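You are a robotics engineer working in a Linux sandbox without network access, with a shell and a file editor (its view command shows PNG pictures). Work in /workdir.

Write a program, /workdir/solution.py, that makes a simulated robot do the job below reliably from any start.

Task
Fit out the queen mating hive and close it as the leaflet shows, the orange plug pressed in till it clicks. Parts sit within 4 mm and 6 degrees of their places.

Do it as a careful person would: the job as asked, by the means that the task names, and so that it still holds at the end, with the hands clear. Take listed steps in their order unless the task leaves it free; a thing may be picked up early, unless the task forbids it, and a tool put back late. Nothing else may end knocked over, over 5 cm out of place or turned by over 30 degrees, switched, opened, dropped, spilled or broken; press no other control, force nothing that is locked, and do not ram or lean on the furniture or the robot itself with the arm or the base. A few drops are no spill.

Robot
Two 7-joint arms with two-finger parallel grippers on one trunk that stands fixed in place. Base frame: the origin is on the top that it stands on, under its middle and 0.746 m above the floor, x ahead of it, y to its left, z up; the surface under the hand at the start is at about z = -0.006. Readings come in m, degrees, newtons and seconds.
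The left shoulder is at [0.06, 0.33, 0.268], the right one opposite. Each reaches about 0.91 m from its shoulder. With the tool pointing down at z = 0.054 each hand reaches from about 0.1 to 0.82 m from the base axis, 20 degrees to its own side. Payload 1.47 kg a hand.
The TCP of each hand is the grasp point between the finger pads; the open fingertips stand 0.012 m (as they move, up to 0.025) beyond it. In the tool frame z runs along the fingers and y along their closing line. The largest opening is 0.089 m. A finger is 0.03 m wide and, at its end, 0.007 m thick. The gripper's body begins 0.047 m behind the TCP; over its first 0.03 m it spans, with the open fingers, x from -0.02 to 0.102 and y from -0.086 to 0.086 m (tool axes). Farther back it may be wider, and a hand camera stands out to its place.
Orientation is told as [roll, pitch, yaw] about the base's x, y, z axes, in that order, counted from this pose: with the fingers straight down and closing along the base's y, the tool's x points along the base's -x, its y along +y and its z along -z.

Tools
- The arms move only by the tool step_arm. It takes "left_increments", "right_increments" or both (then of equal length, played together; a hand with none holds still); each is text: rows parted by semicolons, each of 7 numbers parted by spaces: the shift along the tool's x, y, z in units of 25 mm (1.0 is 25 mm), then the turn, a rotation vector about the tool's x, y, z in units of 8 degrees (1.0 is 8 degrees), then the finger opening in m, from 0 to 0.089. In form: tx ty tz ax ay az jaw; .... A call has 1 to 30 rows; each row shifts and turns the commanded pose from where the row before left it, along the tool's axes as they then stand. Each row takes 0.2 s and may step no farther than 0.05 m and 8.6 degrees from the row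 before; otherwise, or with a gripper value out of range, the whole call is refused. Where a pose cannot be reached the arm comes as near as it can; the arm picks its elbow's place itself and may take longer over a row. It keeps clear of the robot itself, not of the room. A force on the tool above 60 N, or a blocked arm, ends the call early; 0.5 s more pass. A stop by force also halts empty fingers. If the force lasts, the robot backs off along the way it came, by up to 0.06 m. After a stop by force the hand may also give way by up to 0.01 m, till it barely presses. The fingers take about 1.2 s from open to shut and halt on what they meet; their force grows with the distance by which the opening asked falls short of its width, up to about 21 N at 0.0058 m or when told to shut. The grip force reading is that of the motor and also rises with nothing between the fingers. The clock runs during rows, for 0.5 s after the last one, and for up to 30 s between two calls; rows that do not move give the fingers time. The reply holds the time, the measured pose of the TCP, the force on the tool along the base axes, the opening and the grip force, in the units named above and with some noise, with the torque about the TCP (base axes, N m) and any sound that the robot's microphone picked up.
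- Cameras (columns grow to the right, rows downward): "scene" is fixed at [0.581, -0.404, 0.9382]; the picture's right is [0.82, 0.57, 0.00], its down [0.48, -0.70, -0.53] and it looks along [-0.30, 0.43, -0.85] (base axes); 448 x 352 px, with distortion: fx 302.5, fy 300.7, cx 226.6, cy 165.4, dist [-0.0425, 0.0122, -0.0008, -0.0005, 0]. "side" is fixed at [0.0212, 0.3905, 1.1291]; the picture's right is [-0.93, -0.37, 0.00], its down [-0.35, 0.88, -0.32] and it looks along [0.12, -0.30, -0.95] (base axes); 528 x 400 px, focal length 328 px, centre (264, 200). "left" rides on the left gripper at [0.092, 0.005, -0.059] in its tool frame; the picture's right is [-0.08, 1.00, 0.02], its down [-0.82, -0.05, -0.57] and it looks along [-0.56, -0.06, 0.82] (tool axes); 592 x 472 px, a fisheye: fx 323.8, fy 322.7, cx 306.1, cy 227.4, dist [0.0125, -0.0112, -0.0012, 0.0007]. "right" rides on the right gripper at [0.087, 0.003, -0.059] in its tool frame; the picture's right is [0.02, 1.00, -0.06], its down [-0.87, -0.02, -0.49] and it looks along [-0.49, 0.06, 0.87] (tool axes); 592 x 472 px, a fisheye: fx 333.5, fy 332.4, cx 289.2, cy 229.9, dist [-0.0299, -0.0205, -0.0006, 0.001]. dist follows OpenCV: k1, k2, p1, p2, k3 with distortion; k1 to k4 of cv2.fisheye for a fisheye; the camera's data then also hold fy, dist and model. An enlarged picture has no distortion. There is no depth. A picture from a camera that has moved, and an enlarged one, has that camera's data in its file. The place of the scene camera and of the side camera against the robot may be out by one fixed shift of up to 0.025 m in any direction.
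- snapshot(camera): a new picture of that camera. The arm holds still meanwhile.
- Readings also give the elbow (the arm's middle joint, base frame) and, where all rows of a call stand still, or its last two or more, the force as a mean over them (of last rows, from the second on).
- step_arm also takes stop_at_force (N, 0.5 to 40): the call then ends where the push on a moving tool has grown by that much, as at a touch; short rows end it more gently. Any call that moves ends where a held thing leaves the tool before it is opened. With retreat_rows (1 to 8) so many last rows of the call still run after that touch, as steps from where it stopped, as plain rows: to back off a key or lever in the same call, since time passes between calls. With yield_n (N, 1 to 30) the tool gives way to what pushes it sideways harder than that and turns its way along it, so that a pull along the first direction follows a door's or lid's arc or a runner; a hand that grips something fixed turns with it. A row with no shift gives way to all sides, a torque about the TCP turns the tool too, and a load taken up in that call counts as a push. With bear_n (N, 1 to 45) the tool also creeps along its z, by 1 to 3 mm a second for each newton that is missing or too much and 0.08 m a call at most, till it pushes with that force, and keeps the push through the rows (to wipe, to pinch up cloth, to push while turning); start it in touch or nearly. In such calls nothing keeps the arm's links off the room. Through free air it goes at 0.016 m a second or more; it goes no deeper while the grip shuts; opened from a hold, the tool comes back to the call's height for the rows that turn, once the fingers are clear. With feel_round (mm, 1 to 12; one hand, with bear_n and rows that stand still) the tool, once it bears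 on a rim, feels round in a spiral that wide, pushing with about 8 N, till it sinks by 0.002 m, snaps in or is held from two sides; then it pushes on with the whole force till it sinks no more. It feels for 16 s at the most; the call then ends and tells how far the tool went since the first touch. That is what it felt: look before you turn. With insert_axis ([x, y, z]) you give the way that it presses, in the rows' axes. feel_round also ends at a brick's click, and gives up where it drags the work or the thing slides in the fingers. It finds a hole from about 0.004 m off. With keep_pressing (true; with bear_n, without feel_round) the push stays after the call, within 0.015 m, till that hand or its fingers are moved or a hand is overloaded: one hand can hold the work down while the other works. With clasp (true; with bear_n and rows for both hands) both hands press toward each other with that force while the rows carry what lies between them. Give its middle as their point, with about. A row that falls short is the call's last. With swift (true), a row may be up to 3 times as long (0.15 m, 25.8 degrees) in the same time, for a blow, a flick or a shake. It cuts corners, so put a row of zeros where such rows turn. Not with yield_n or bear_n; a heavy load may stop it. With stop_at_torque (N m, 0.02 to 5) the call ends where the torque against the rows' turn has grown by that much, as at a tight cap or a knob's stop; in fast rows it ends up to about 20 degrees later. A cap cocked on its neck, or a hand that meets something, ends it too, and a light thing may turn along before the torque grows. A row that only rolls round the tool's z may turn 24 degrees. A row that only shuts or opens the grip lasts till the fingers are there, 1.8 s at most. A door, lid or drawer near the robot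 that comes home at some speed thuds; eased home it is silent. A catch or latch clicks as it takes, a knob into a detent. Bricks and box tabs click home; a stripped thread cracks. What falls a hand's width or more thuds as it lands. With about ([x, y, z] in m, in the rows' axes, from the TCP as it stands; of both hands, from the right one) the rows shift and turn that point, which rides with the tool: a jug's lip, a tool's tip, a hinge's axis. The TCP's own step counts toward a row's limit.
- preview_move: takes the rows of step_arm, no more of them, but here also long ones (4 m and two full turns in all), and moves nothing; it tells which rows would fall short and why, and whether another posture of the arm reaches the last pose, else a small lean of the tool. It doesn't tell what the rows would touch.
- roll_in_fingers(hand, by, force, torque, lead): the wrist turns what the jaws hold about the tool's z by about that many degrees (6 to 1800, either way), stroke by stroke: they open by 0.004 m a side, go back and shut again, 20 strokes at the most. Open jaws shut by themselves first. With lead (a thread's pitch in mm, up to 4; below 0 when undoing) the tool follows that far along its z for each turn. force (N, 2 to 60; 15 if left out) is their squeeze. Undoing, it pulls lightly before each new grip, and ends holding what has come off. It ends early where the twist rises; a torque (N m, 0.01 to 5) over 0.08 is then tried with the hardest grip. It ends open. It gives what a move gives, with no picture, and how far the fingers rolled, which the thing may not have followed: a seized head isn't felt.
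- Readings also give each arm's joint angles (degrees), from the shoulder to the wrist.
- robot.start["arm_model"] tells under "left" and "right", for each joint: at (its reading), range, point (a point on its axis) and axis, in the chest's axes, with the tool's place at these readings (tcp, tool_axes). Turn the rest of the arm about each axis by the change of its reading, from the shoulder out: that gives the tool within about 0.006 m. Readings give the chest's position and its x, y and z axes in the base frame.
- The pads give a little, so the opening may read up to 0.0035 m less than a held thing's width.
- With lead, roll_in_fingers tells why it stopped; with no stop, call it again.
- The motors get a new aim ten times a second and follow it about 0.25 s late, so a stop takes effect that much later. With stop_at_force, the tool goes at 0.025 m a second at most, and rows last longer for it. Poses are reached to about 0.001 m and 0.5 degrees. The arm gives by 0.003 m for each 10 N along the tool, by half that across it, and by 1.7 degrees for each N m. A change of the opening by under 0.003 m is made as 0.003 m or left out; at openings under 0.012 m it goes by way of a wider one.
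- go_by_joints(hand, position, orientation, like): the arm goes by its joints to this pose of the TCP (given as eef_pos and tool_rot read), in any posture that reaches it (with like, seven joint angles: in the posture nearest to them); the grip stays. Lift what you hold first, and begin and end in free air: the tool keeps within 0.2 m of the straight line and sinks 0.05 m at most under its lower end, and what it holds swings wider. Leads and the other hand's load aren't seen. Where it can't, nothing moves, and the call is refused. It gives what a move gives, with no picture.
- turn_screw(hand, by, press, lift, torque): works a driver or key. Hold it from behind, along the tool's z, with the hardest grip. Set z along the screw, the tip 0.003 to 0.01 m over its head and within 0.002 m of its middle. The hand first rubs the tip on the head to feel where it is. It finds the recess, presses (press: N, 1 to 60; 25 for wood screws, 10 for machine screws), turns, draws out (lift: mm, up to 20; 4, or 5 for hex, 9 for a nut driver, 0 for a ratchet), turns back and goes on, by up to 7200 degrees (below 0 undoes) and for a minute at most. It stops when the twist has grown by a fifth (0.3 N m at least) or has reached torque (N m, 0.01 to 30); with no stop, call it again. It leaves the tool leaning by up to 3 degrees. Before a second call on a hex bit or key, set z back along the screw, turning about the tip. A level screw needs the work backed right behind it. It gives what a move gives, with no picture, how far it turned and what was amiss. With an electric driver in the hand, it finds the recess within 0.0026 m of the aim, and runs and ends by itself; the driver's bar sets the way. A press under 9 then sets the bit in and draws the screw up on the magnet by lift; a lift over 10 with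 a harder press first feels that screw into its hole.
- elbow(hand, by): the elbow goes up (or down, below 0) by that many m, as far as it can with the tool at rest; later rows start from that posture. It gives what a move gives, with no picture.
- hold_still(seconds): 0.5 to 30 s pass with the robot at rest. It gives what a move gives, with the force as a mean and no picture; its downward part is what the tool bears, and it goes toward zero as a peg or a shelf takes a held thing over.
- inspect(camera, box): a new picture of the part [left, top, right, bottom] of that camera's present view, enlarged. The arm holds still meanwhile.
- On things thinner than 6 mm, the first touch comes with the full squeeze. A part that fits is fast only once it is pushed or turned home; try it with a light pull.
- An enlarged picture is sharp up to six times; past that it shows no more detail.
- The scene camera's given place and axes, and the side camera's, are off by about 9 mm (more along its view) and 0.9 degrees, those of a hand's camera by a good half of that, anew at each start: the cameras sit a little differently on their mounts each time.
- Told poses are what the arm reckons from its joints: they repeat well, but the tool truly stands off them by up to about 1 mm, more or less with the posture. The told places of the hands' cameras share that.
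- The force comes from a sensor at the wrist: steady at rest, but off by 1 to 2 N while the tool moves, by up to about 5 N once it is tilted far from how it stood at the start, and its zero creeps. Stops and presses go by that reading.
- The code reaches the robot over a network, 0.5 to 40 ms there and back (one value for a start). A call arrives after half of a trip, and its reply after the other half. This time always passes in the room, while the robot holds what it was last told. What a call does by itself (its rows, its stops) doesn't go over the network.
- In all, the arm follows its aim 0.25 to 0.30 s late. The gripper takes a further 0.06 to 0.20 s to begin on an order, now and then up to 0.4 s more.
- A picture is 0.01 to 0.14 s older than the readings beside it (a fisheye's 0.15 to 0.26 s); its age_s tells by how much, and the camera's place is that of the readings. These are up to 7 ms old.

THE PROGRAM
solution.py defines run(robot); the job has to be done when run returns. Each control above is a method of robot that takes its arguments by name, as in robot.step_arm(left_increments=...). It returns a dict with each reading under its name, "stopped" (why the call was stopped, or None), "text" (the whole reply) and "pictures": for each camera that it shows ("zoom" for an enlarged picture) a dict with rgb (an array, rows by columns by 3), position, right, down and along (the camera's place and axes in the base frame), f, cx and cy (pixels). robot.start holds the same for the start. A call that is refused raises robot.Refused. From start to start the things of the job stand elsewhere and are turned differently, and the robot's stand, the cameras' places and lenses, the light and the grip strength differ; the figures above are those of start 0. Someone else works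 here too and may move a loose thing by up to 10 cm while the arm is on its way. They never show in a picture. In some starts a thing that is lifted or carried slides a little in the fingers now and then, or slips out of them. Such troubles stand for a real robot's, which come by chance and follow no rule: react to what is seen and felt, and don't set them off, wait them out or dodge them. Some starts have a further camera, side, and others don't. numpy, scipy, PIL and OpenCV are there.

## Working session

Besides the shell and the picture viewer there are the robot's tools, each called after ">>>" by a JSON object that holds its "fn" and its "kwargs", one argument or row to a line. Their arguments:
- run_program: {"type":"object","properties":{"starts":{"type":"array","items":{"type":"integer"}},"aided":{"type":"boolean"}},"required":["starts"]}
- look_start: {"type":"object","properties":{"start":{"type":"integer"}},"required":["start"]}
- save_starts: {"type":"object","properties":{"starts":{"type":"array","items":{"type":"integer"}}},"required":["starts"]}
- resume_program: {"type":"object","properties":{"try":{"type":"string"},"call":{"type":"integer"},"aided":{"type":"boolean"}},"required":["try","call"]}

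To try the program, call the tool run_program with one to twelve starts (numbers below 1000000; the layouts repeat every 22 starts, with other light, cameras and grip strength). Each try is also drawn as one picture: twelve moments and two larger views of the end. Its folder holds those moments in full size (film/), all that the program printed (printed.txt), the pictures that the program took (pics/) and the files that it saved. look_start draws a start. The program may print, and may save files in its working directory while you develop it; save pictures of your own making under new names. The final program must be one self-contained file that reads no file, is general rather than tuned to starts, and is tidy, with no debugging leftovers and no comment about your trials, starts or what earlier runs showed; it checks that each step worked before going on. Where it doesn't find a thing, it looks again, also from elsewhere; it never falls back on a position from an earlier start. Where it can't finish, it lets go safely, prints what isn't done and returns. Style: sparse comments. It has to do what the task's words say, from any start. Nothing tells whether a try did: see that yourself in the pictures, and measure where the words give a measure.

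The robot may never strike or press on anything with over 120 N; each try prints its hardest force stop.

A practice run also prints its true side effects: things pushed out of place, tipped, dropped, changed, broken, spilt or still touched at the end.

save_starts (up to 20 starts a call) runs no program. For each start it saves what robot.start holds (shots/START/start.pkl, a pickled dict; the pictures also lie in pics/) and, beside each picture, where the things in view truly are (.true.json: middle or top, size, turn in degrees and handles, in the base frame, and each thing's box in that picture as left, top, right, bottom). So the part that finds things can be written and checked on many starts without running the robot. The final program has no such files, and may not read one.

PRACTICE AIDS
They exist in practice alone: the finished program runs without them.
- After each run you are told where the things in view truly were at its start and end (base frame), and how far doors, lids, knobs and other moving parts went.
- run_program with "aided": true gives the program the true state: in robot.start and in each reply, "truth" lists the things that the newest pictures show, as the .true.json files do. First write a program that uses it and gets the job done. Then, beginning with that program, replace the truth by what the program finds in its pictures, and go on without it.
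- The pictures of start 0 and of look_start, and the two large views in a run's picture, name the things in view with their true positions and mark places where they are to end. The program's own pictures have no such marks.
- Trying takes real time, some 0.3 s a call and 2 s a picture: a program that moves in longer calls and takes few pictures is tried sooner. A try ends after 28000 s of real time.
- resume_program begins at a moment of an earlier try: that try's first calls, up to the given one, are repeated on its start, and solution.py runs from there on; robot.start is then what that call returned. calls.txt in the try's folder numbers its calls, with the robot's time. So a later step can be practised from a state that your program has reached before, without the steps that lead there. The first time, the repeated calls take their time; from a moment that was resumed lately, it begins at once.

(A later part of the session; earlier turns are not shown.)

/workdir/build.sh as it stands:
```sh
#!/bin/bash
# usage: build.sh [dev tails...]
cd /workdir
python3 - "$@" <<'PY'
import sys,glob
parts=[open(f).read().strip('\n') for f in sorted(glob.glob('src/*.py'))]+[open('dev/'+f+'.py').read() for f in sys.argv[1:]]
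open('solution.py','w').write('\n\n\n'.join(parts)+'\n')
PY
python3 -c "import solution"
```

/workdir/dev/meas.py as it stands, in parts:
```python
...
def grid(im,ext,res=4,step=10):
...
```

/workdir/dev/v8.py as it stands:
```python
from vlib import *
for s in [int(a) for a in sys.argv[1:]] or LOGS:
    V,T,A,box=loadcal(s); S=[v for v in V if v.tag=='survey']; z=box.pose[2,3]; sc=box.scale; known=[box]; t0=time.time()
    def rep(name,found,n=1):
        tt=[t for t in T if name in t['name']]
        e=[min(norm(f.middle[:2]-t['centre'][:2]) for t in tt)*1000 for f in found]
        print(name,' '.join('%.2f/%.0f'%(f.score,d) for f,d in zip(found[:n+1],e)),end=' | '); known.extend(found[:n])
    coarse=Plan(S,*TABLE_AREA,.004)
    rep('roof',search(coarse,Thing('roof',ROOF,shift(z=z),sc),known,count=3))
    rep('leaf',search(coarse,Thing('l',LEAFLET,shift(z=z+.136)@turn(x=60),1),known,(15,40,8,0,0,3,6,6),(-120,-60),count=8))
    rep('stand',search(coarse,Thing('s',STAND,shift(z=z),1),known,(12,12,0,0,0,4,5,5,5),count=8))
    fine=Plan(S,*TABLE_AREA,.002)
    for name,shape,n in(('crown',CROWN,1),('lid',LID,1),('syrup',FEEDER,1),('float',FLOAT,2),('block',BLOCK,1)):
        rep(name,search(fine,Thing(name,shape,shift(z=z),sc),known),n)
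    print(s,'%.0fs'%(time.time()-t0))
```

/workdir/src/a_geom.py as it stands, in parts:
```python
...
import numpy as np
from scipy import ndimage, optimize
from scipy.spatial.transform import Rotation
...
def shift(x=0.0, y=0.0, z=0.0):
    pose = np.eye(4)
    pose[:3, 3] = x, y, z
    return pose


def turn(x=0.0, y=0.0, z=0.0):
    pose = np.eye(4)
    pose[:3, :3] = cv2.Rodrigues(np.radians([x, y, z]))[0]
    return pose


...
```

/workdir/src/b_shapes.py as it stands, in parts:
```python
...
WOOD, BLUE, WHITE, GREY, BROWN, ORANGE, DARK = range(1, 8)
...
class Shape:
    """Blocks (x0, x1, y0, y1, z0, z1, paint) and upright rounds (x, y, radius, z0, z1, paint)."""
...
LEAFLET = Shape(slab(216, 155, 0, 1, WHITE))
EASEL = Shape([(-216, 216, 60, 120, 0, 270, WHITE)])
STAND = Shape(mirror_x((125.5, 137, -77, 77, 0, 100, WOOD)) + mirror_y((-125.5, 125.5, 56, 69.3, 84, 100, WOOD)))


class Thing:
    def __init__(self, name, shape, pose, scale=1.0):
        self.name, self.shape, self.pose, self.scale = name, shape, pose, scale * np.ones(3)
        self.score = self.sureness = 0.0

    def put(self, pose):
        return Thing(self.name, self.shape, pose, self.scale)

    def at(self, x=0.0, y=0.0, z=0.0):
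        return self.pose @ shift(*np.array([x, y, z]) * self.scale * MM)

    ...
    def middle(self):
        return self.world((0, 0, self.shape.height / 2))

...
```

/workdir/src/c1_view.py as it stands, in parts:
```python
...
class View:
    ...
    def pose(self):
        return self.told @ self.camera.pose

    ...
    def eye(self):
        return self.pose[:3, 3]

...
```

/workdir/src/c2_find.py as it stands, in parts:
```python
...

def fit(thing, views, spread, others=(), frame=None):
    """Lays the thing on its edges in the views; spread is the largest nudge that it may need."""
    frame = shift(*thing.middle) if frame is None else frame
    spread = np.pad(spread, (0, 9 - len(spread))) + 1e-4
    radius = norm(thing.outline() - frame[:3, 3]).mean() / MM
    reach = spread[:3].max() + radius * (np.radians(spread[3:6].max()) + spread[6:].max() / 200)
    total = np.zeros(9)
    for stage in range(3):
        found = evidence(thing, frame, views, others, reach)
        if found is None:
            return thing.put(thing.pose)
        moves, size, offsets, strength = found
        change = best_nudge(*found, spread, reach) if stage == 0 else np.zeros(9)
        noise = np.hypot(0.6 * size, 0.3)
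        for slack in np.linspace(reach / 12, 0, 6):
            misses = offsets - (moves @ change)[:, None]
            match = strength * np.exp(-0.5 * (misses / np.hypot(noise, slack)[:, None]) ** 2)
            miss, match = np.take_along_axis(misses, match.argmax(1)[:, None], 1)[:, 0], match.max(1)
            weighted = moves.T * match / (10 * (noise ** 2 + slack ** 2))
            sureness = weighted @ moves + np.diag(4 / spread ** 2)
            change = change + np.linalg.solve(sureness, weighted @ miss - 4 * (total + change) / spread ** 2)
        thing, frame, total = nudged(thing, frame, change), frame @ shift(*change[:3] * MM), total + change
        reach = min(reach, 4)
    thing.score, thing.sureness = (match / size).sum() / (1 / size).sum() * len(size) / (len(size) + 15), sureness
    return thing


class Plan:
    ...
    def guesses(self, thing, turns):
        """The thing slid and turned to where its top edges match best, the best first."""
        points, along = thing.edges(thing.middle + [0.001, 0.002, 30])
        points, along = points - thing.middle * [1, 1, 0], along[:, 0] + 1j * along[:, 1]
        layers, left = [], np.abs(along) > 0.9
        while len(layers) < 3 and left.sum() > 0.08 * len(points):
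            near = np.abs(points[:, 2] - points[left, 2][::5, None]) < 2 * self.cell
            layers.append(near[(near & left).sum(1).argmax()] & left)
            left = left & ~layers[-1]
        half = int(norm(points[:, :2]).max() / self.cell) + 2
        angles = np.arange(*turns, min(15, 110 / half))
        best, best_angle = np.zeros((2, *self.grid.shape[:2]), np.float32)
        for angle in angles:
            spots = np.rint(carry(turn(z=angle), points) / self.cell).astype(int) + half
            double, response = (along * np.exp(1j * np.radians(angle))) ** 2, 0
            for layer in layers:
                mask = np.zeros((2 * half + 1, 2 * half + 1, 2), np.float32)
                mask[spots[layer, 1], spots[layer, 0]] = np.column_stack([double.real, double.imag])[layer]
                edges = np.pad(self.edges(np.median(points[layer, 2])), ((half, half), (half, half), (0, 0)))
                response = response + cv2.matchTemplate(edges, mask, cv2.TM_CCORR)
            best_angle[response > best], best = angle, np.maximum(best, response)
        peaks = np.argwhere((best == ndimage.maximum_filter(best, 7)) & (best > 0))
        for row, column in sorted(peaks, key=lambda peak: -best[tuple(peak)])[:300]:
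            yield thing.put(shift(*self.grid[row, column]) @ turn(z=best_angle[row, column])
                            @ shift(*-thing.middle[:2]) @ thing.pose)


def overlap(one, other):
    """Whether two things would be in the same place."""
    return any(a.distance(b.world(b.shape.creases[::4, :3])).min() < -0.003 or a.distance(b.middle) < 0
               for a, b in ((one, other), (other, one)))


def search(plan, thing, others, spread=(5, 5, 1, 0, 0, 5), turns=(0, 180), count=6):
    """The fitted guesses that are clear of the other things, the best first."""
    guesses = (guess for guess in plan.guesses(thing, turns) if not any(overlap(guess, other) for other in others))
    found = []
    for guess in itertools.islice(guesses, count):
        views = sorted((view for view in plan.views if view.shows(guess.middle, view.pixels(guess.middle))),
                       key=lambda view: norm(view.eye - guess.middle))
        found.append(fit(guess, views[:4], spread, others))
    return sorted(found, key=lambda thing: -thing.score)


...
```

View /workdir/view/a.png

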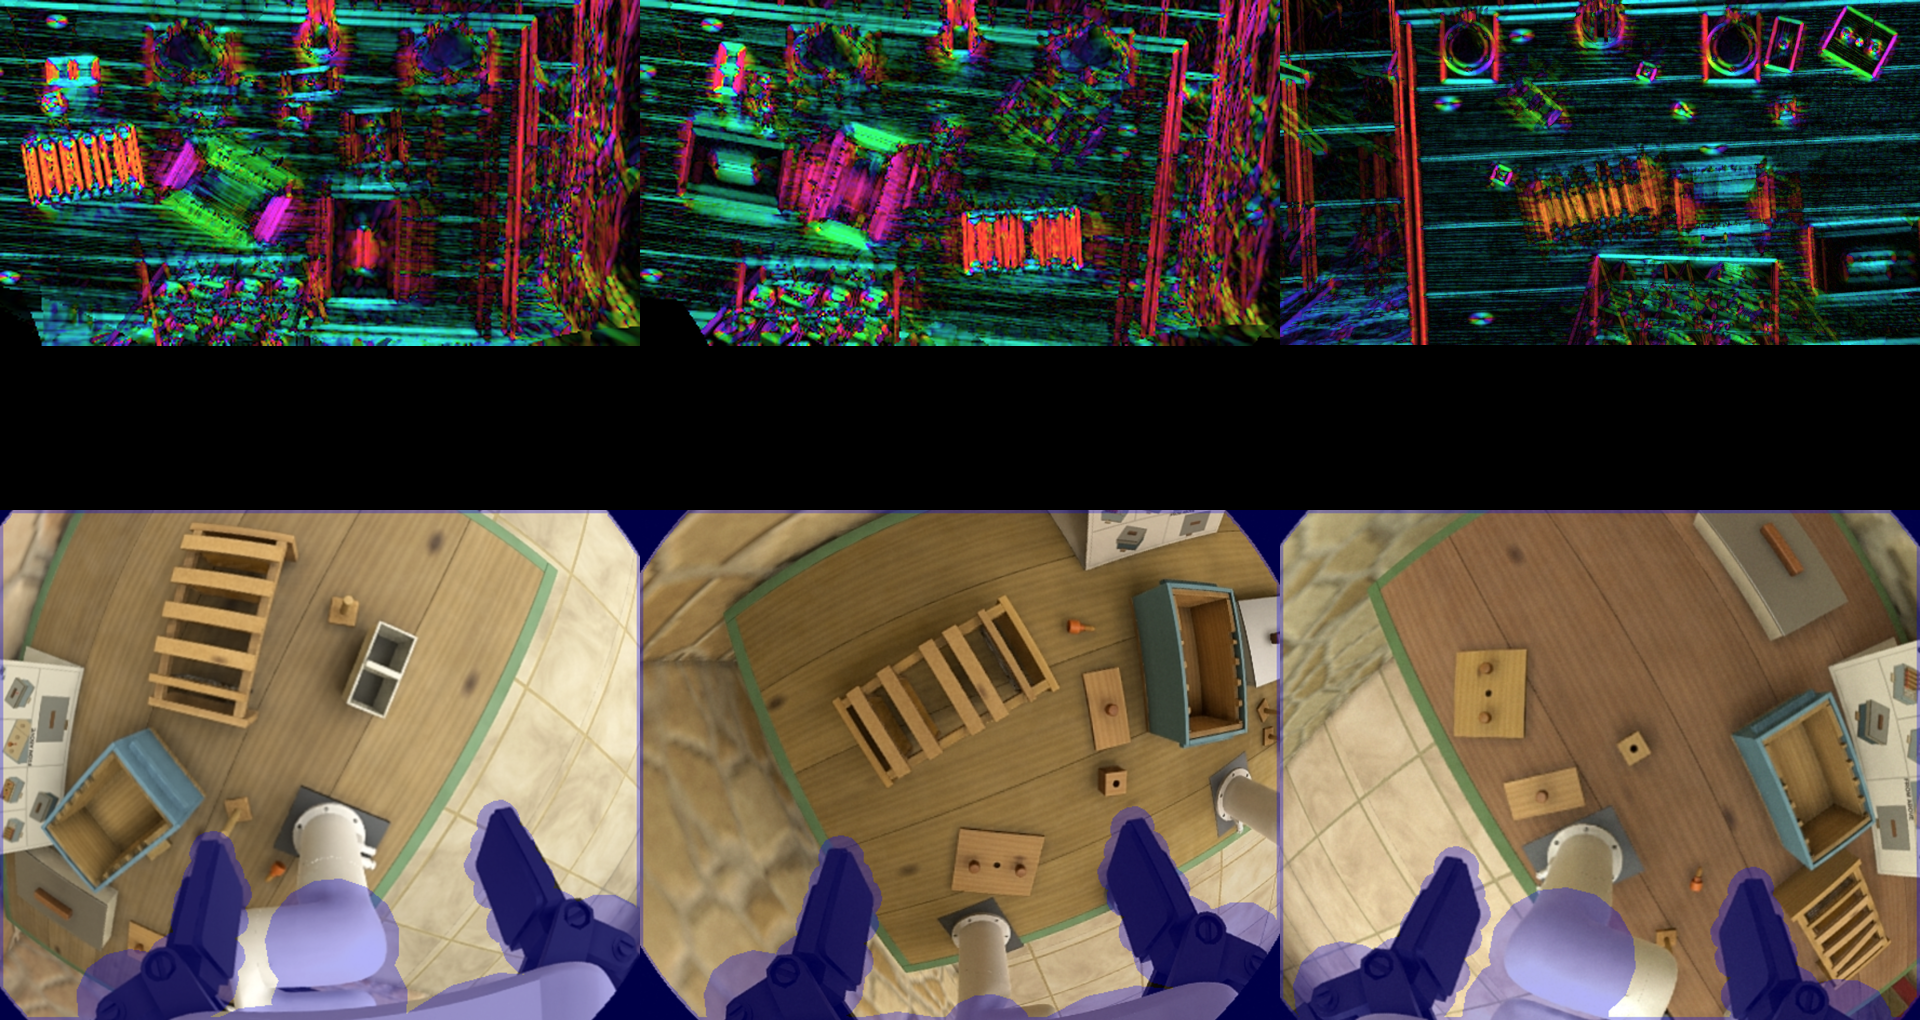

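```bash
cd /workdir && python3 - <<'E'
s=open('src/b_shapes.py').read()
s=s.replace('''EASEL = Shape([(-216, 216, 60, 120, 0, 270, WHITE)])
''','''EASEL = Shape([(-214, 214, z / 1.73 - 72, 120, 0, z, WHITE) for z in range(20, 270, 40)])
''')
s=s.replace('''

class Thing:''','''FULL_STAND = Shape([(x - 6, x + 6, -77, 77, 95, 100, WOOD) for x in np.linspace(-131, 131, 12)])


class Thing:''',1)
open('src/b_shapes.py','w').write(s)
s=open('src/c2_find.py').read()
s=s.replace('''    thing.score, thing.sureness = (match / size).sum() / (1 / size).sum() * len(size) / (len(size) + 15), sureness
''','''    thing.score, thing.sureness = support(moves, match, 1 / size), sureness
''')
s=s.replace('''def fit(''','''def support(moves, match, weight):
    """How well the edges bear the thing out, on the whole and on its weakest side: 0 to 1."""
    weight = weight / weight.sum()
    moves = moves / (np.sqrt(weight @ moves ** 2) + 1e-6)
    mean, floor = weight @ match, 0.1 * np.eye(9)
    weakest = linalg.eigvalsh(moves.T * weight * match @ moves + mean * floor, moves.T * weight @ moves + floor)[0]
    return (mean + weakest) / 2 * len(match) / (len(match) + 15)


def fit(''',1)
s=s.replace('''    guesses = (guess for guess in plan.guesses(thing, turns) if not any(overlap(guess, other) for other in others))
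''','''    looks = Thing(thing.name, FULL_STAND, thing.pose) if thing.shape is STAND else thing
    guesses = (thing.put(pose) for pose in plan.guesses(looks, turns))
    guesses = (guess for guess in guesses if not any(overlap(guess, other, 2 * plan.cell) for other in others))
''')
s=s.replace('''            yield thing.put(shift(*self.grid[row, column]) @ turn(z=best_angle[row, column])
                            @ shift(*-thing.middle[:2]) @ thing.pose)''','''            yield shift(*self.grid[row, column]) @ turn(z=best_angle[row, column]) @ shift(*-thing.middle[:2]) @ thing.pose''')
s=s.replace("def overlap(one, other):","def overlap(one, other, depth):").replace("< -0.003 or","< -depth or")
s=s.replace('''"""The thing slid and turned to where its top edges match best, the best first."""''','''"""Poses of the thing, slid and turned to where its top edges match, the best first."""''')
open('src/c2_find.py','w').write(s)
s=open('src/a_geom.py').read().replace("import ndimage, optimize","import linalg, ndimage, optimize"); open('src/a_geom.py','w').write(s)
s=open('dev/v8.py').read()
s=s.replace("    rep('stand'","    known.append(Thing('e',EASEL,shift(z=z-known[-1].pose[2,3])@known[-1].pose@turn(x=-60),known[-1].scale[0]))\n    rep('stand'")
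open('dev/v8.py','w').write(s)
E
./build.sh t_common; cd dev; (python3 v8.py 24 22 25 27 30 > /tmp/o1 & python3 v8.py 31 34 36 37 41 > /tmp/o2; wait); cat /tmp/o1 /tmp/o2
```

```text
roof 0.45/1 0.12/356 | leaf 0.75/22 0.22/127 | stand 0.48/0 0.29/6 | crown 0.48/0 0.20/234 | lid 0.46/1 0.17/246 | syrup 0.53/1 0.19/47 | float 0.38/0 0.33/0 0.11/285 | block 0.37/0 0.16/180 | 24 27s
roof 0.43/2 0.20/435 | leaf 0.81/21 0.22/213 | stand 0.44/1 0.43/1 | crown 0.55/2 0.20/157 | lid 0.54/1 0.20/676 | syrup 0.35/2 0.16/428 | float 0.40/1 0.27/1 0.16/249 | block 0.37/0 0.19/40 | 22 29s
roof 0.38/2 0.12/763 | leaf 0.74/19 0.29/742 | stand 0.38/2 0.14/130 | crown 0.46/1 0.15/418 | lid 0.39/0 0.20/131 | syrup 0.45/3 0.20/226 | float 0.33/2 0.30/5 0.16/231 | block 0.37/2 0.25/585 | 25 29s
roof 0.42/1 0.15/329 | leaf 0.83/21 0.15/391 | stand 0.44/1 0.26/10 | crown 0.49/1 0.19/241 | lid 0.46/1 0.19/181 | syrup 0.44/1 0.18/308 | float 0.39/1 0.37/1 0.11/601 | block 0.32/1 0.19/242 | 27 30s
roof 0.48/1 0.14/667 | leaf 0.61/20 0.21/715 | stand 0.28/0 0.07/355 | crown 0.47/2 0.18/230 | lid 0.39/0 0.18/214 | syrup 0.37/1 0.14/286 | float 0.38/2 0.34/2 0.10/584 | block 0.32/1 0.15/452 | 30 30s
roof 0.39/1 0.11/608 | leaf 0.81/22 0.81/22 | stand 0.46/1 0.28/2 | crown 0.47/2 0.20/150 | lid 0.38/1 0.21/139 | syrup 0.44/1 0.18/334 | float 0.38/0 0.33/1 0.11/346 | block 0.41/1 0.21/317 | 31 28s
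roof 0.39/0 0.14/702 | leaf 0.85/21 0.27/23 | stand 0.47/0 0.44/0 | crown 0.50/0 0.18/385 | lid 0.34/1 0.18/292 | syrup 0.44/1 0.19/362 | float 0.42/0 0.42/0 0.11/454 | block 0.31/1 0.16/465 | 34 28s
roof 0.42/1 0.16/350 | leaf 0.47/12 0.26/821 | stand 0.36/0 0.11/143 | crown 0.54/1 0.14/277 | lid 0.54/1 0.20/678 | syrup 0.35/1 0.18/44 | float 0.37/1 0.36/1 0.11/458 | block 0.41/1 0.16/559 | 36 29s
roof 0.40/1 0.12/341 | leaf 0.70/22 0.70/22 | stand 0.41/1 0.32/9 | crown 0.31/3 0.16/461 | lid 0.43/0 0.16/28 | syrup 0.34/2 0.16/405 | float 0.36/2 0.36/1 0.11/402 | block 0.27/0 0.11/659 | 37 27s
roof 0.41/2 0.13/353 | leaf 0.84/22 0.84/22 | stand 0.36/1 0.16/36 | crown 0.43/0 0.19/405 | lid 0.49/1 0.21/410 | syrup 0.43/1 0.15/262 | float 0.35/1 0.20/1 0.11/641 | block 0.39/1 0.14/899 | 41 31s
```

```bash
cd /workdir && grep -h "regrip\|grip \|took\|inter\|why" runs/015_start{22,30,34,36,41}/out.txt | cut -c1-90 | head -40; sed -n 30,50p runs/015_start36/out.txt | cut -c1-200
```

```text
inter 2.4789236641221493
grip 24.7 P 18.51973690394957 H 35
took 820.7
inter 3.7177709923664253
grip 28.3 P 18.858687635479924 H 35
took 957.5
inter 1.6239618320610703
grip 27.5 P 18.9431076887764 H 35
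took 648.0
inter 8.806770992366424
grip 27.8 P 18.770832826082046 H 35
took 367.4
grip 27.8 P 19.327876428633612 H 35
regrip zero 8.6
regrip zero 11.3
took 1101.8000000000002
inter 11.49961832061065
grip 23.0 P 17.25 H 32.08596403265926
took 223.99999999999997
grip 23.3 P 14.855739640078239 H 35
took 1103.6999999999998
  t 164 stand [0.539, 0.152, 0.054] 93.0 1 part [0.543, 0.055, 0.071] rel 0.0 0 depth 22.0 gap 10.4 F [ 0.3 -0.6 -3.1] H [ 0.1 -0.2  0.4]
  t 173 stand [0.539, 0.152, 0.054] 93.0 1 part [0.543, 0.055, 0.071] rel 0.0 0 depth 22.0 gap 10.4 F [ 0.3 -0.7 -3.2] H [ 0.2 -0.1  0.4]
  t 182 stand [0.539, 0.152, 0.053] 93.0 1 part [0.543, 0.055, 0.071] rel 0.0 0 depth 22.0 gap 10.4 F [ 0.2 -0.6 -3.1] H [ 0.1 -0.1  0.4]
  t 191 stand [0.539, 0.152, 0.053] 93.0 1 part [0.543, 0.055, 0.071] rel 0.0 0 depth 22.0 gap 10.4 F [ 0.3 -0.7 -3. ] H [ 0.3 -0.1  0.5]
  t 200 stand [0.539, 0.152, 0.053] 93.0 1 part [0.543, 0.055, 0.071] rel 0.0 0 depth 22.0 gap 10.4 F [ 0.3 -0.8 -3. ] H [ 0.3 -0.2  0.5]
  t 210 stand [0.539, 0.152, 0.053] 93.0 1 part [0.543, 0.055, 0.071] rel 0.0 0 depth 22.0 gap 10.4 F [ 0.3 -0.8 -3.1] H [ 0.3 -0.1  0.6]
  t 219 stand [0.539, 0.152, 0.053] 93.0 1 part [0.543, 0.055, 0.071] rel 0.0 0 depth 22.0 gap 10.4 F [ 0.4 -0.7 -3. ] H [ 0.3 -0.1  0.5]
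  t 228 stand [0.539, 0.152, 0.053] 93.0 1 part [0.543, 0.055, 0.071] rel 0.0 0 depth 22.0 gap 10.4 F [ 0.3 -0.7 -3.1] H [ 0.2 -0.1  0.5]
  t 237 stand [0.538, 0.152, 0.053] 93.0 1 part [0.543, 0.055, 0.071] rel 0.0 0 depth 22.0 gap 10.4 F [ 0.3 -0.9 -3. ] H [ 0.2 -0.1  0.5]
  t 246 stand [0.538, 0.152, 0.053] 93.0 1 part [0.543, 0.055, 0.071] rel 0.0 0 depth 22.0 gap 10.4 F [ 0.3 -0.9 -3. ] H [ 0.4 -0.1  0.4]
  t 255 stand [0.538, 0.152, 0.053] 93.0 1 part [0.544, 0.055, 0.071] rel 0.0 0 depth 22.0 gap 10.4 F [ 0.4 -0.7 -2.9] H [ 0.4 -0.2  0.5]
  t 264 stand [0.538, 0.152, 0.053] 93.0 1 part [0.544, 0.055, 0.071] rel 0.0 0 depth 22.0 gap 10.4 F [ 0.3 -0.8 -3. ] H [0.3 0.  0.4]
  t 273 stand [0.538, 0.152, 0.052] 93.0 1 part [0.544, 0.055, 0.071] rel 0.0 0 depth 22.0 gap 10.4 F [ 0.4 -0.8 -3. ] H [ 0.3 -0.1  0.5]
  t 277 stand [0.538, 0.151, 0.055] 93.0 2 part [0.543, 0.055, 0.075] rel 0.0 0 depth 21.8 gap 10.4 F [-0.4 -1.  -3.1] H [ 0.2 -0.1  0.5]
  t 286 stand [0.538, 0.151, 0.055] 93.0 2 part [0.544, 0.055, 0.075] rel 0.0 0 depth 21.9 gap 10.4 F [ 0.  -1.1 -2.9] H [ 0.3 -0.2  0.5]
  t 295 stand [0.538, 0.151, 0.055] 93.0 2 part [0.544, 0.055, 0.075] rel 0.0 0 depth 21.9 gap 10.4 F [ 0.2 -1.1 -3. ] H [ 0.2 -0.3  0.5]
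  t 304 stand [0.538, 0.151, 0.055] 93.0 2 part [0.544, 0.055, 0.075] rel 0.0 0 depth 21.9 gap 10.4 F [ 0.3 -1.1 -2.9] H [ 0.3 -0.1  0.4]
  t 314 stand [0.538, 0.151, 0.054] 93.0 2 part [0.544, 0.055, 0.075] rel -1.0 0 depth 21.9 gap 10.4 F [ 0.4 -0.9 -3. ] H [ 0.3 -0.1  0.4]
  t 323 stand [0.538, 0.151, 0.054] 93.0 2 part [0.544, 0.055, 0.075] rel -1.0 0 depth 21.9 gap 10.4 F [ 0.5 -0.9 -3. ] H [ 0.2 -0.1  0.6]
  t 332 stand [0.537, 0.151, 0.054] 94.0 2 part [0.544, 0.055, 0.075] rel -2.0 0 depth 21.9 gap 10.4 F [ 0.5 -0.8 -3.1] H [ 0.3 -0.1  0.6]
  t 341 stand [0.537, 0.151, 0.054] 94.0 1 part [0.544, 0.055, 0.075] rel -2.0 0 depth 21.9 gap 10.4 F [ 0.5 -0.7 -3. ] H [ 0.2 -0.2  0.6]
```

```bash
cd /workdir && grep -n -B3 -A3 "regrip" runs/015_start36/out.txt | cut -c1-190; grep "comb frame" runs/015_start{36,41}/out.txt | cut -c1-250; tail -n 12 runs/015_start41/out.txt | cut -c1-190; tail -n 7 runs/015_start30/out.txt | cut -c1-190
```

```text
95-      [  8.2   2.  -15.5] 137.7 [-10.7   3.6  32.9]
96-      [  8.7   2.2 -16.6] 138.3 [-10.4   3.   32.6]
97-  t 521 stand [0.54, 0.148, 0.05] 92.0 0 part [0.542, 0.098, 0.071] rel 0.0 1 depth 7.7 gap 20.8 F [  8.7   2.2 -16.6] H [-10.4   3.   32.6]
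98:regrip zero 8.6
99-  t 552 stand [0.541, 0.149, 0.05] 92.0 0 part [0.544, 0.098, 0.074] rel 0.0 2 depth 12.2 gap 21.2 F [ 7.3  1.1 -9.1] H [-9.5  3.7 36.1]
100:regrip zero 11.3
101-  t 586 stand [0.541, 0.149, 0.05] 92.0 0 part [0.544, 0.098, 0.076] rel 0.0 2 depth 14.8 gap 21.2 F [ 6.7  1.1 -6.6] H [-9.4  3.6 35.9]
102-  t 610 stand [0.541, 0.149, 0.05] 92.0 0 part [0.544, 0.097, 0.079] rel 0.0 2 depth 14.4 gap 21.2 F [ 6.8  1.1 -6.9] H [-9.3  3.6 35.7]
103-  t 632 stand [0.541, 0.149, 0.05] 92.0 0 part [0.544, 0.097, 0.082] rel 0.0 2 depth 14.2 gap 21.2 F [ 7.2  0.2 -8. ] H [-9.3  3.5 35.6]
runs/015_start36/out.txt:comb frame 21.475418254037347 (90, -32, (np.float64(23.799999999999983), np.float64(60.345000000000006)), np.float64(45.0), np.float64(0.026530180790186583), np.float64(0.005613201371972199))
runs/015_start41/out.txt:comb frame 16.50637737786471 (90, 32, (np.float64(-114.0), np.float64(60.75000000000001)), np.float64(45.0), np.float64(0.02448448428103947), np.float64(0.024087298801010945))
  t 1208 stand [0.429, -0.176, 0.049] -97.0 0 part [0.434, -0.131, 0.126] rel 0.0 0 depth 19.0 gap 21.6 F [  4.3  -1.1 -14.2] H [-5.4  3.6 31.4]
  t 1239 stand [0.429, -0.176, 0.049] -97.0 0 part [0.434, -0.131, 0.126] rel 0.0 0 depth 19.0 gap 21.6 F [  4.2  -1.1 -13.9] H [-5.3  3.4 31.4]
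  t 1273 stand [0.429, -0.176, 0.049] -97.0 0 part [0.434, -0.131, 0.126] rel 0.0 0 depth 18.9 gap 21.6 F [  5.1   0.1 -16.7] H [-5.2  3.4 31.3]
  t 1304 stand [0.429, -0.176, 0.049] -97.0 0 part [0.434, -0.131, 0.126] rel 0.0 0 depth 18.8 gap 21.6 F [  4.9   0.2 -16.3] H [-5.4  3.5 31.3]
  t 1336 stand [0.428, -0.176, 0.049] -97.0 0 part [0.434, -0.131, 0.126] rel 0.0 0 depth 18.7 gap 21.6 F [  4.8   0.2 -16.2] H [-5.1  3.3 31.5]
  t 1367 stand [0.428, -0.176, 0.049] -97.0 0 part [0.434, -0.131, 0.126] rel 0.0 0 depth 18.6 gap 21.6 F [  4.7   0.2 -16. ] H [-5.3  3.4 31.4]
  t 1399 stand [0.428, -0.176, 0.049] -97.0 0 part [0.434, -0.131, 0.126] rel 0.0 0 depth 18.5 gap 21.6 F [  4.8   0.2 -15.7] H [-5.4  3.3 31.4]
  t 1430 stand [0.428, -0.176, 0.049] -97.0 0 part [0.434, -0.131, 0.126] rel 0.0 0 depth 18.5 gap 21.6 F [  4.7   0.1 -15.6] H [-5.2  3.4 31.4]
  t 1462 stand [0.428, -0.176, 0.049] -97.0 0 part [0.434, -0.131, 0.126] rel 0.0 0 depth 18.4 gap 21.6 F [  4.5  -0.1 -15.5] H [-5.2  3.8 31.4]
  t 1466 stand [0.428, -0.176, 0.049] -97.0 0 part [0.434, -0.131, 0.126] rel 0.0 0 depth 18.4 gap 21.6 F [  4.6   0.  -15.4] H [-5.4  3.7 31.5]
took 1103.6999999999998
  t 1474 stand [0.428, -0.172, 0.048] -96.0 0 part [0.433, -0.128, 0.125] rel -1.0 0 depth -44.3 gap 33.6 F [-0.5  0.3  0.2] H [ 0.4  0.7 -0.3]
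  t 984 stand [0.463, -0.516, 0.05] -91.0 1 part [0.463, -0.413, 0.141] rel 2.0 1 depth 21.9 gap 10.5 F [  3.5  -0.6 -18.3] H [-6.4  3.2 32.7]
  t 1015 stand [0.464, -0.516, 0.05] -91.0 1 part [0.463, -0.413, 0.144] rel 2.0 1 depth 22.2 gap 10.5 F [  3.2  -0.7 -18.7] H [-6.8  4.7 32.9]
  t 1047 stand [0.464, -0.516, 0.05] -90.0 1 part [0.463, -0.413, 0.147] rel 1.0 1 depth 22.1 gap 10.5 F [  3.1  -0.6 -17.8] H [-6.   3.6 32.7]
  t 1081 stand [0.463, -0.516, 0.049] -90.0 0 part [0.467, -0.415, 0.162] rel 1.0 2 depth 22.2 gap 10.5 F [-0.7  0.2 -0.4] H [-5.8  3.1 31.7]
  t 1081 stand [0.463, -0.516, 0.049] -90.0 0 part [0.467, -0.415, 0.162] rel 1.0 2 depth 22.2 gap 10.5 F [-0.7  0.2 -0.4] H [-5.8  3.1 31.7]
took 957.5
  t 1092 stand [0.461, -0.501, 0.049] -88.0 0 part [0.467, -0.415, 0.222] rel -1.0 2 depth 22.7 gap 10.5 F [-0.5  0.4 -0.1] H [-0.6 -0.3  0.1]
```

```bash
cd /workdir && grep "  t " runs/015_start36/out.txt | tail -n 38 | awk 'NR%2==0' | cut -c1-170; echo; grep "  t " runs/015_start41/out.txt | tail -n 40 | awk 'NR%2==0' | head -17| cut -c1-170; sed -n 72,94p runs/015_start36/out.txt | cut -c1-150
```

```text
  t 610 stand [0.541, 0.149, 0.05] 92.0 0 part [0.544, 0.097, 0.079] rel 0.0 2 depth 14.4 gap 21.2 F [ 6.8  1.1 -6.9] H [-9.3  3.6 35.7]
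  t 656 stand [0.541, 0.149, 0.05] 92.0 0 part [0.544, 0.097, 0.086] rel 0.0 2 depth 15.0 gap 21.2 F [ 7.1  0.1 -8. ] H [-9.2  3.6 35.5]
  t 702 stand [0.541, 0.149, 0.05] 92.0 0 part [0.544, 0.098, 0.092] rel 0.0 1 depth 14.6 gap 20.8 F [ 6.4 -0.5 -6.6] H [-9.1  3.4 35.3]
  t 749 stand [0.541, 0.149, 0.05] 92.0 0 part [0.544, 0.098, 0.098] rel 0.0 1 depth 14.1 gap 20.8 F [ 6.2 -0.6 -6.3] H [-8.9  3.1 35. ]
  t 800 stand [0.541, 0.149, 0.05] 92.0 0 part [0.544, 0.098, 0.105] rel 0.0 1 depth 14.0 gap 20.8 F [ 7.2  0.1 -7. ] H [-8.7  3.1 35. ]
  t 849 stand [0.541, 0.149, 0.05] 92.0 0 part [0.544, 0.098, 0.112] rel 0.0 1 depth 14.3 gap 20.8 F [ 5.6 -0.1 -6.6] H [-8.5  2.9 34.8]
  t 898 stand [0.541, 0.149, 0.05] 92.0 0 part [0.544, 0.098, 0.119] rel 0.0 1 depth 14.4 gap 20.8 F [ 7.2  0.2 -7.1] H [-8.3  2.9 34.9]
  t 946 stand [0.542, 0.149, 0.05] 92.0 0 part [0.544, 0.098, 0.125] rel 0.0 1 depth 14.0 gap 20.8 F [ 7.  -0.1 -7.2] H [-8.2  2.9 34.6]
  t 1010 stand [0.542, 0.149, 0.05] 92.0 0 part [0.544, 0.098, 0.128] rel 0.0 0 depth 13.5 gap 20.8 F [ 6.2  0.2 -7.7] H [-7.9  2.7 34.6]
  t 1074 stand [0.542, 0.149, 0.05] 92.0 0 part [0.544, 0.098, 0.128] rel 0.0 0 depth 13.5 gap 20.8 F [ 6.1 -0.2 -7.1] H [-7.5  2.4 34.3]
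  t 1138 stand [0.542, 0.149, 0.05] 92.0 0 part [0.544, 0.098, 0.128] rel 0.0 0 depth 13.5 gap 20.8 F [ 6.  -0.2 -7.3] H [-7.4  2.4 34.1]
  t 1203 stand [0.542, 0.149, 0.05] 92.0 0 part [0.544, 0.098, 0.128] rel 0.0 0 depth 13.4 gap 20.8 F [ 6.4 -0.7 -8.6] H [-7.3  2.2 33.9]
  t 1267 stand [0.542, 0.149, 0.05] 92.0 0 part [0.544, 0.098, 0.128] rel 0.0 0 depth 13.3 gap 20.8 F [ 6.4 -0.2 -8.5] H [-7.   2.3 33.9]
  t 1330 stand [0.542, 0.149, 0.05] 92.0 0 part [0.544, 0.098, 0.128] rel 0.0 0 depth 13.3 gap 20.8 F [ 6.5 -0.1 -8.4] H [-6.9  2.  33.6]
  t 1394 stand [0.542, 0.149, 0.05] 92.0 0 part [0.544, 0.098, 0.128] rel 0.0 0 depth 13.3 gap 20.8 F [ 6.3  0.3 -8.4] H [-6.6  2.  33.6]
  t 1458 stand [0.542, 0.149, 0.05] 92.0 0 part [0.544, 0.098, 0.128] rel 0.0 0 depth 13.2 gap 20.8 F [ 6.2  0.2 -8.2] H [-6.5  1.8 33.5]
  t 1521 stand [0.542, 0.149, 0.05] 92.0 0 part [0.544, 0.098, 0.128] rel 0.0 0 depth 13.2 gap 20.8 F [ 6.   0.1 -8. ] H [-6.2  1.8 33.4]
  t 1585 stand [0.542, 0.149, 0.05] 92.0 0 part [0.544, 0.098, 0.128] rel 0.0 0 depth 13.1 gap 20.8 F [ 6.2 -0.1 -8. ] H [-6.2  2.  33.4]
  t 1608 stand [0.539, 0.15, 0.051] 91.0 0 part [0.54, 0.099, 0.128] rel 0.0 0 depth -45.5 gap 33.2 F [-0.1  0.4  0.3] H [0.7 0.4 0.9]

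  t 330 stand [0.427, -0.175, 0.048] -98.0 0 part [0.44, -0.084, 0.219] rel 29.0 0 depth 18.9 gap 10.7 F [ 0.1  0.3 -0.6] H [ 0.2 -0.1 -0.2]
  t 421 stand [0.428, -0.175, 0.048] -97.0 0 part [0.434, -0.13, 0.07] rel 0.0 0 depth 20.8 gap 21.6 F [  7.3  -0.2 -14.1] H [-8.2  5.4 32.7]
  t 479 stand [0.428, -0.175, 0.049] -97.0 1 part [0.434, -0.13, 0.076] rel 0.0 0 depth 21.3 gap 21.6 F [  5.5  -0.7 -13.2] H [-7.4  4.9 32.3]
  t 534 stand [0.428, -0.175, 0.049] -97.0 1 part [0.434, -0.13, 0.082] rel 0.0 0 depth 21.1 gap 21.6 F [  5.8  -0.3 -15. ] H [-7.2  4.7 32. ]
  t 594 stand [0.428, -0.175, 0.048] -97.0 0 part [0.434, -0.131, 0.089] rel 0.0 0 depth 20.6 gap 21.6 F [  5.9  -0.3 -13.6] H [-7.7  5.  32.2]
  t 654 stand [0.428, -0.175, 0.048] -97.0 0 part [0.433, -0.131, 0.095] rel 0.0 0 depth 19.8 gap 21.6 F [  5.7  -0.5 -14.5] H [-7.6  5.  32.2]
  t 716 stand [0.428, -0.175, 0.048] -97.0 0 part [0.433, -0.131, 0.102] rel 0.0 0 depth 20.0 gap 21.6 F [  4.6  -0.6 -13.4] H [-7.4  4.7 32. ]
  t 775 stand [0.428, -0.175, 0.048] -97.0 0 part [0.433, -0.131, 0.109] rel 0.0 0 depth 20.2 gap 21.6 F [  5.   -0.2 -15.4] H [-7.2  4.6 31.9]
  t 833 stand [0.428, -0.175, 0.048] -97.0 0 part [0.434, -0.131, 0.115] rel 0.0 0 depth 19.7 gap 21.6 F [  4.   -0.4 -14.1] H [-6.8  4.3 31.9]
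  t 893 stand [0.428, -0.176, 0.048] -97.0 0 part [0.434, -0.131, 0.122] rel 0.0 0 depth 20.0 gap 21.6 F [  3.5  -0.6 -13.5] H [-6.5  4.  31.5]
  t 954 stand [0.43, -0.177, 0.049] -96.0 0 part [0.435, -0.132, 0.126] rel -1.0 0 depth 19.4 gap 21.6 F [  4.4  -1.6 -13.2] H [-6.1  3.7 31.3]
  t 1019 stand [0.429, -0.176, 0.049] -97.0 0 part [0.434, -0.131, 0.126] rel 0.0 0 depth 19.4 gap 21.6 F [  4.8  -1.2 -14.9] H [-6.3  4.  31.6]
  t 1082 stand [0.429, -0.176, 0.049] -97.0 0 part [0.434, -0.131, 0.126] rel 0.0 0 depth 19.3 gap 21.6 F [  4.4  -1.  -14.7] H [-6.1  4.  31.5]
  t 1145 stand [0.429, -0.176, 0.049] -97.0 0 part [0.434, -0.131, 0.126] rel 0.0 0 depth 19.1 gap 21.6 F [  4.3  -1.2 -14.3] H [-5.7  3.8 31.2]
  t 1208 stand [0.429, -0.176, 0.049] -97.0 0 part [0.434, -0.131, 0.126] rel 0.0 0 depth 19.0 gap 21.6 F [  4.3  -1.1 -14.2] H [-5.4  3.6 31.4]
  t 1273 stand [0.429, -0.176, 0.049] -97.0 0 part [0.434, -0.131, 0.126] rel 0.0 0 depth 18.9 gap 21.6 F [  5.1   0.1 -16.7] H [-5.2  3.4 31.3]
  t 1336 stand [0.428, -0.176, 0.049] -97.0 0 part [0.434, -0.131, 0.126] rel 0.0 0 depth 18.7 gap 21.6 F [  4.8   0.2 -16.2] H [-5.1  3.3 31.5]
  t 436 stand [0.538, 0.15, 0.051] 93.0 0 part [0.543, 0.055, 0.124] rel -33.0 0 depth 20.3 gap 10.4 F [ 0.2 -0.1 -0.6] H [ 0.4 -0.1  0.5]
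  t 440 stand [0.538, 0.15, 0.051] 93.0 0 part [0.543, 0.055, 0.128] rel -33.0 0 depth 20.0 gap 10.4 F [ 0.1 -0.5 -1. ] H [ 0.4 -0.2  0.5]
  t 443 stand [0.538, 0.15, 0.051] 93.0 0 part [0.543, 0.055, 0.133] rel -33.0 0 depth 21.1 gap 10.4 F [ 0.4 -0.5 -0.5] H [ 0.4 -0.2  0.5]
  t 447 stand [0.538, 0.15, 0.051] 93.0 0 part [0.544, 0.056, 0.137] rel -33.0 0 depth 20.8 gap 10.4 F [ 0.  -0.4 -0.5] H [ 0.6 -0.2  0.5]
  t 451 stand [0.538, 0.15, 0.051] 93.0 0 part [0.544, 0.056, 0.141] rel -33.0 0 depth 20.5 gap 10.4 F [-0.1 -0.5 -0.6] H [ 0.5 -0.1  0.5]
  t 454 stand [0.538, 0.15, 0.051] 93.0 0 part [0.544, 0.056, 0.145] rel -33.0 0 depth 20.0 gap 10.4 F [-0.2 -0.7 -0.5] H [ 0.5 -0.1  0.5]
  t 458 stand [0.538, 0.15, 0.051] 93.0 0 part [0.543, 0.056, 0.149] rel -33.0 0 depth 20.9 gap 10.4 F [-0.5 -0.7 -0.7] H [ 0.6 -0.1  0.6]
  t 462 stand [0.538, 0.15, 0.051] 93.0 0 part [0.543, 0.056, 0.153] rel -33.0 0 depth 20.5 gap 10.4 F [ 0.  -0.8 -0.7] H [0.5 0.  0.5]
  t 466 stand [0.538, 0.15, 0.051] 93.0 0 part [0.544, 0.056, 0.157] rel -33.0 0 depth 20.9 gap 10.4 F [ 0.  -0.4 -0.5] H [ 0.6 -0.1  0.6]
  t 469 stand [0.538, 0.15, 0.051] 93.0 0 part [0.543, 0.056, 0.161] rel -33.0 0 depth 20.9 gap 10.4 F [ 0.2 -0.8 -0.7] H [ 0.5 -0.2  0.5]
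  t 469 stand [0.538, 0.15, 0.051] 93.0 0 part [0.543, 0.056, 0.161] rel -33.0 0 depth 20.9 gap 10.4 F [ 0.2 -0.8 -0.7] H [ 0.5 -0.2  0.5]
took 367.4
  t 470 stand [0.538, 0.15, 0.051] 93.0 0 part [0.544, 0.055, 0.221] rel -33.0 0 depth 20.7 gap 10.4 F [ 0.  -0.6 -0.4] H [0.5 0.  0.6]
comb frame 21.475418254037347 (90, -32, (np.float64(23.799999999999983), np.float64(60.345000000000006)), np.float64(45.0), np.float64(0.0265301807901
stopped in row 1 (right hand): the force on the tool changed by as much as was asked; the commanded pose now lies on the row's line, as far along as t
stopped in row 1 (left hand): the force on the tool changed by as much as was asked; the commanded pose now lies on the row's line, as far along as th
grip 27.8 P 19.327876428633612 H 35
      [ 2.5  0.3 -2.8] 134.8 [-8.4  3.9 22.1]
      [ 3.9  1.3 -5.6] 135.1 [-7.8  3.6 21.7]
      [ 5.6  1.7 -7.3] 135.5 [-10.3   4.8  28.2]
      [ 6.2  1.3 -9.9] 136.0 [-9.   3.6 26.9]
      [  6.9   1.9 -11.3] 136.8 [-13.3   4.7  35.4]
      [  7.9   2.3 -14.2] 137.3 [-11.9   3.9  34.2]
```

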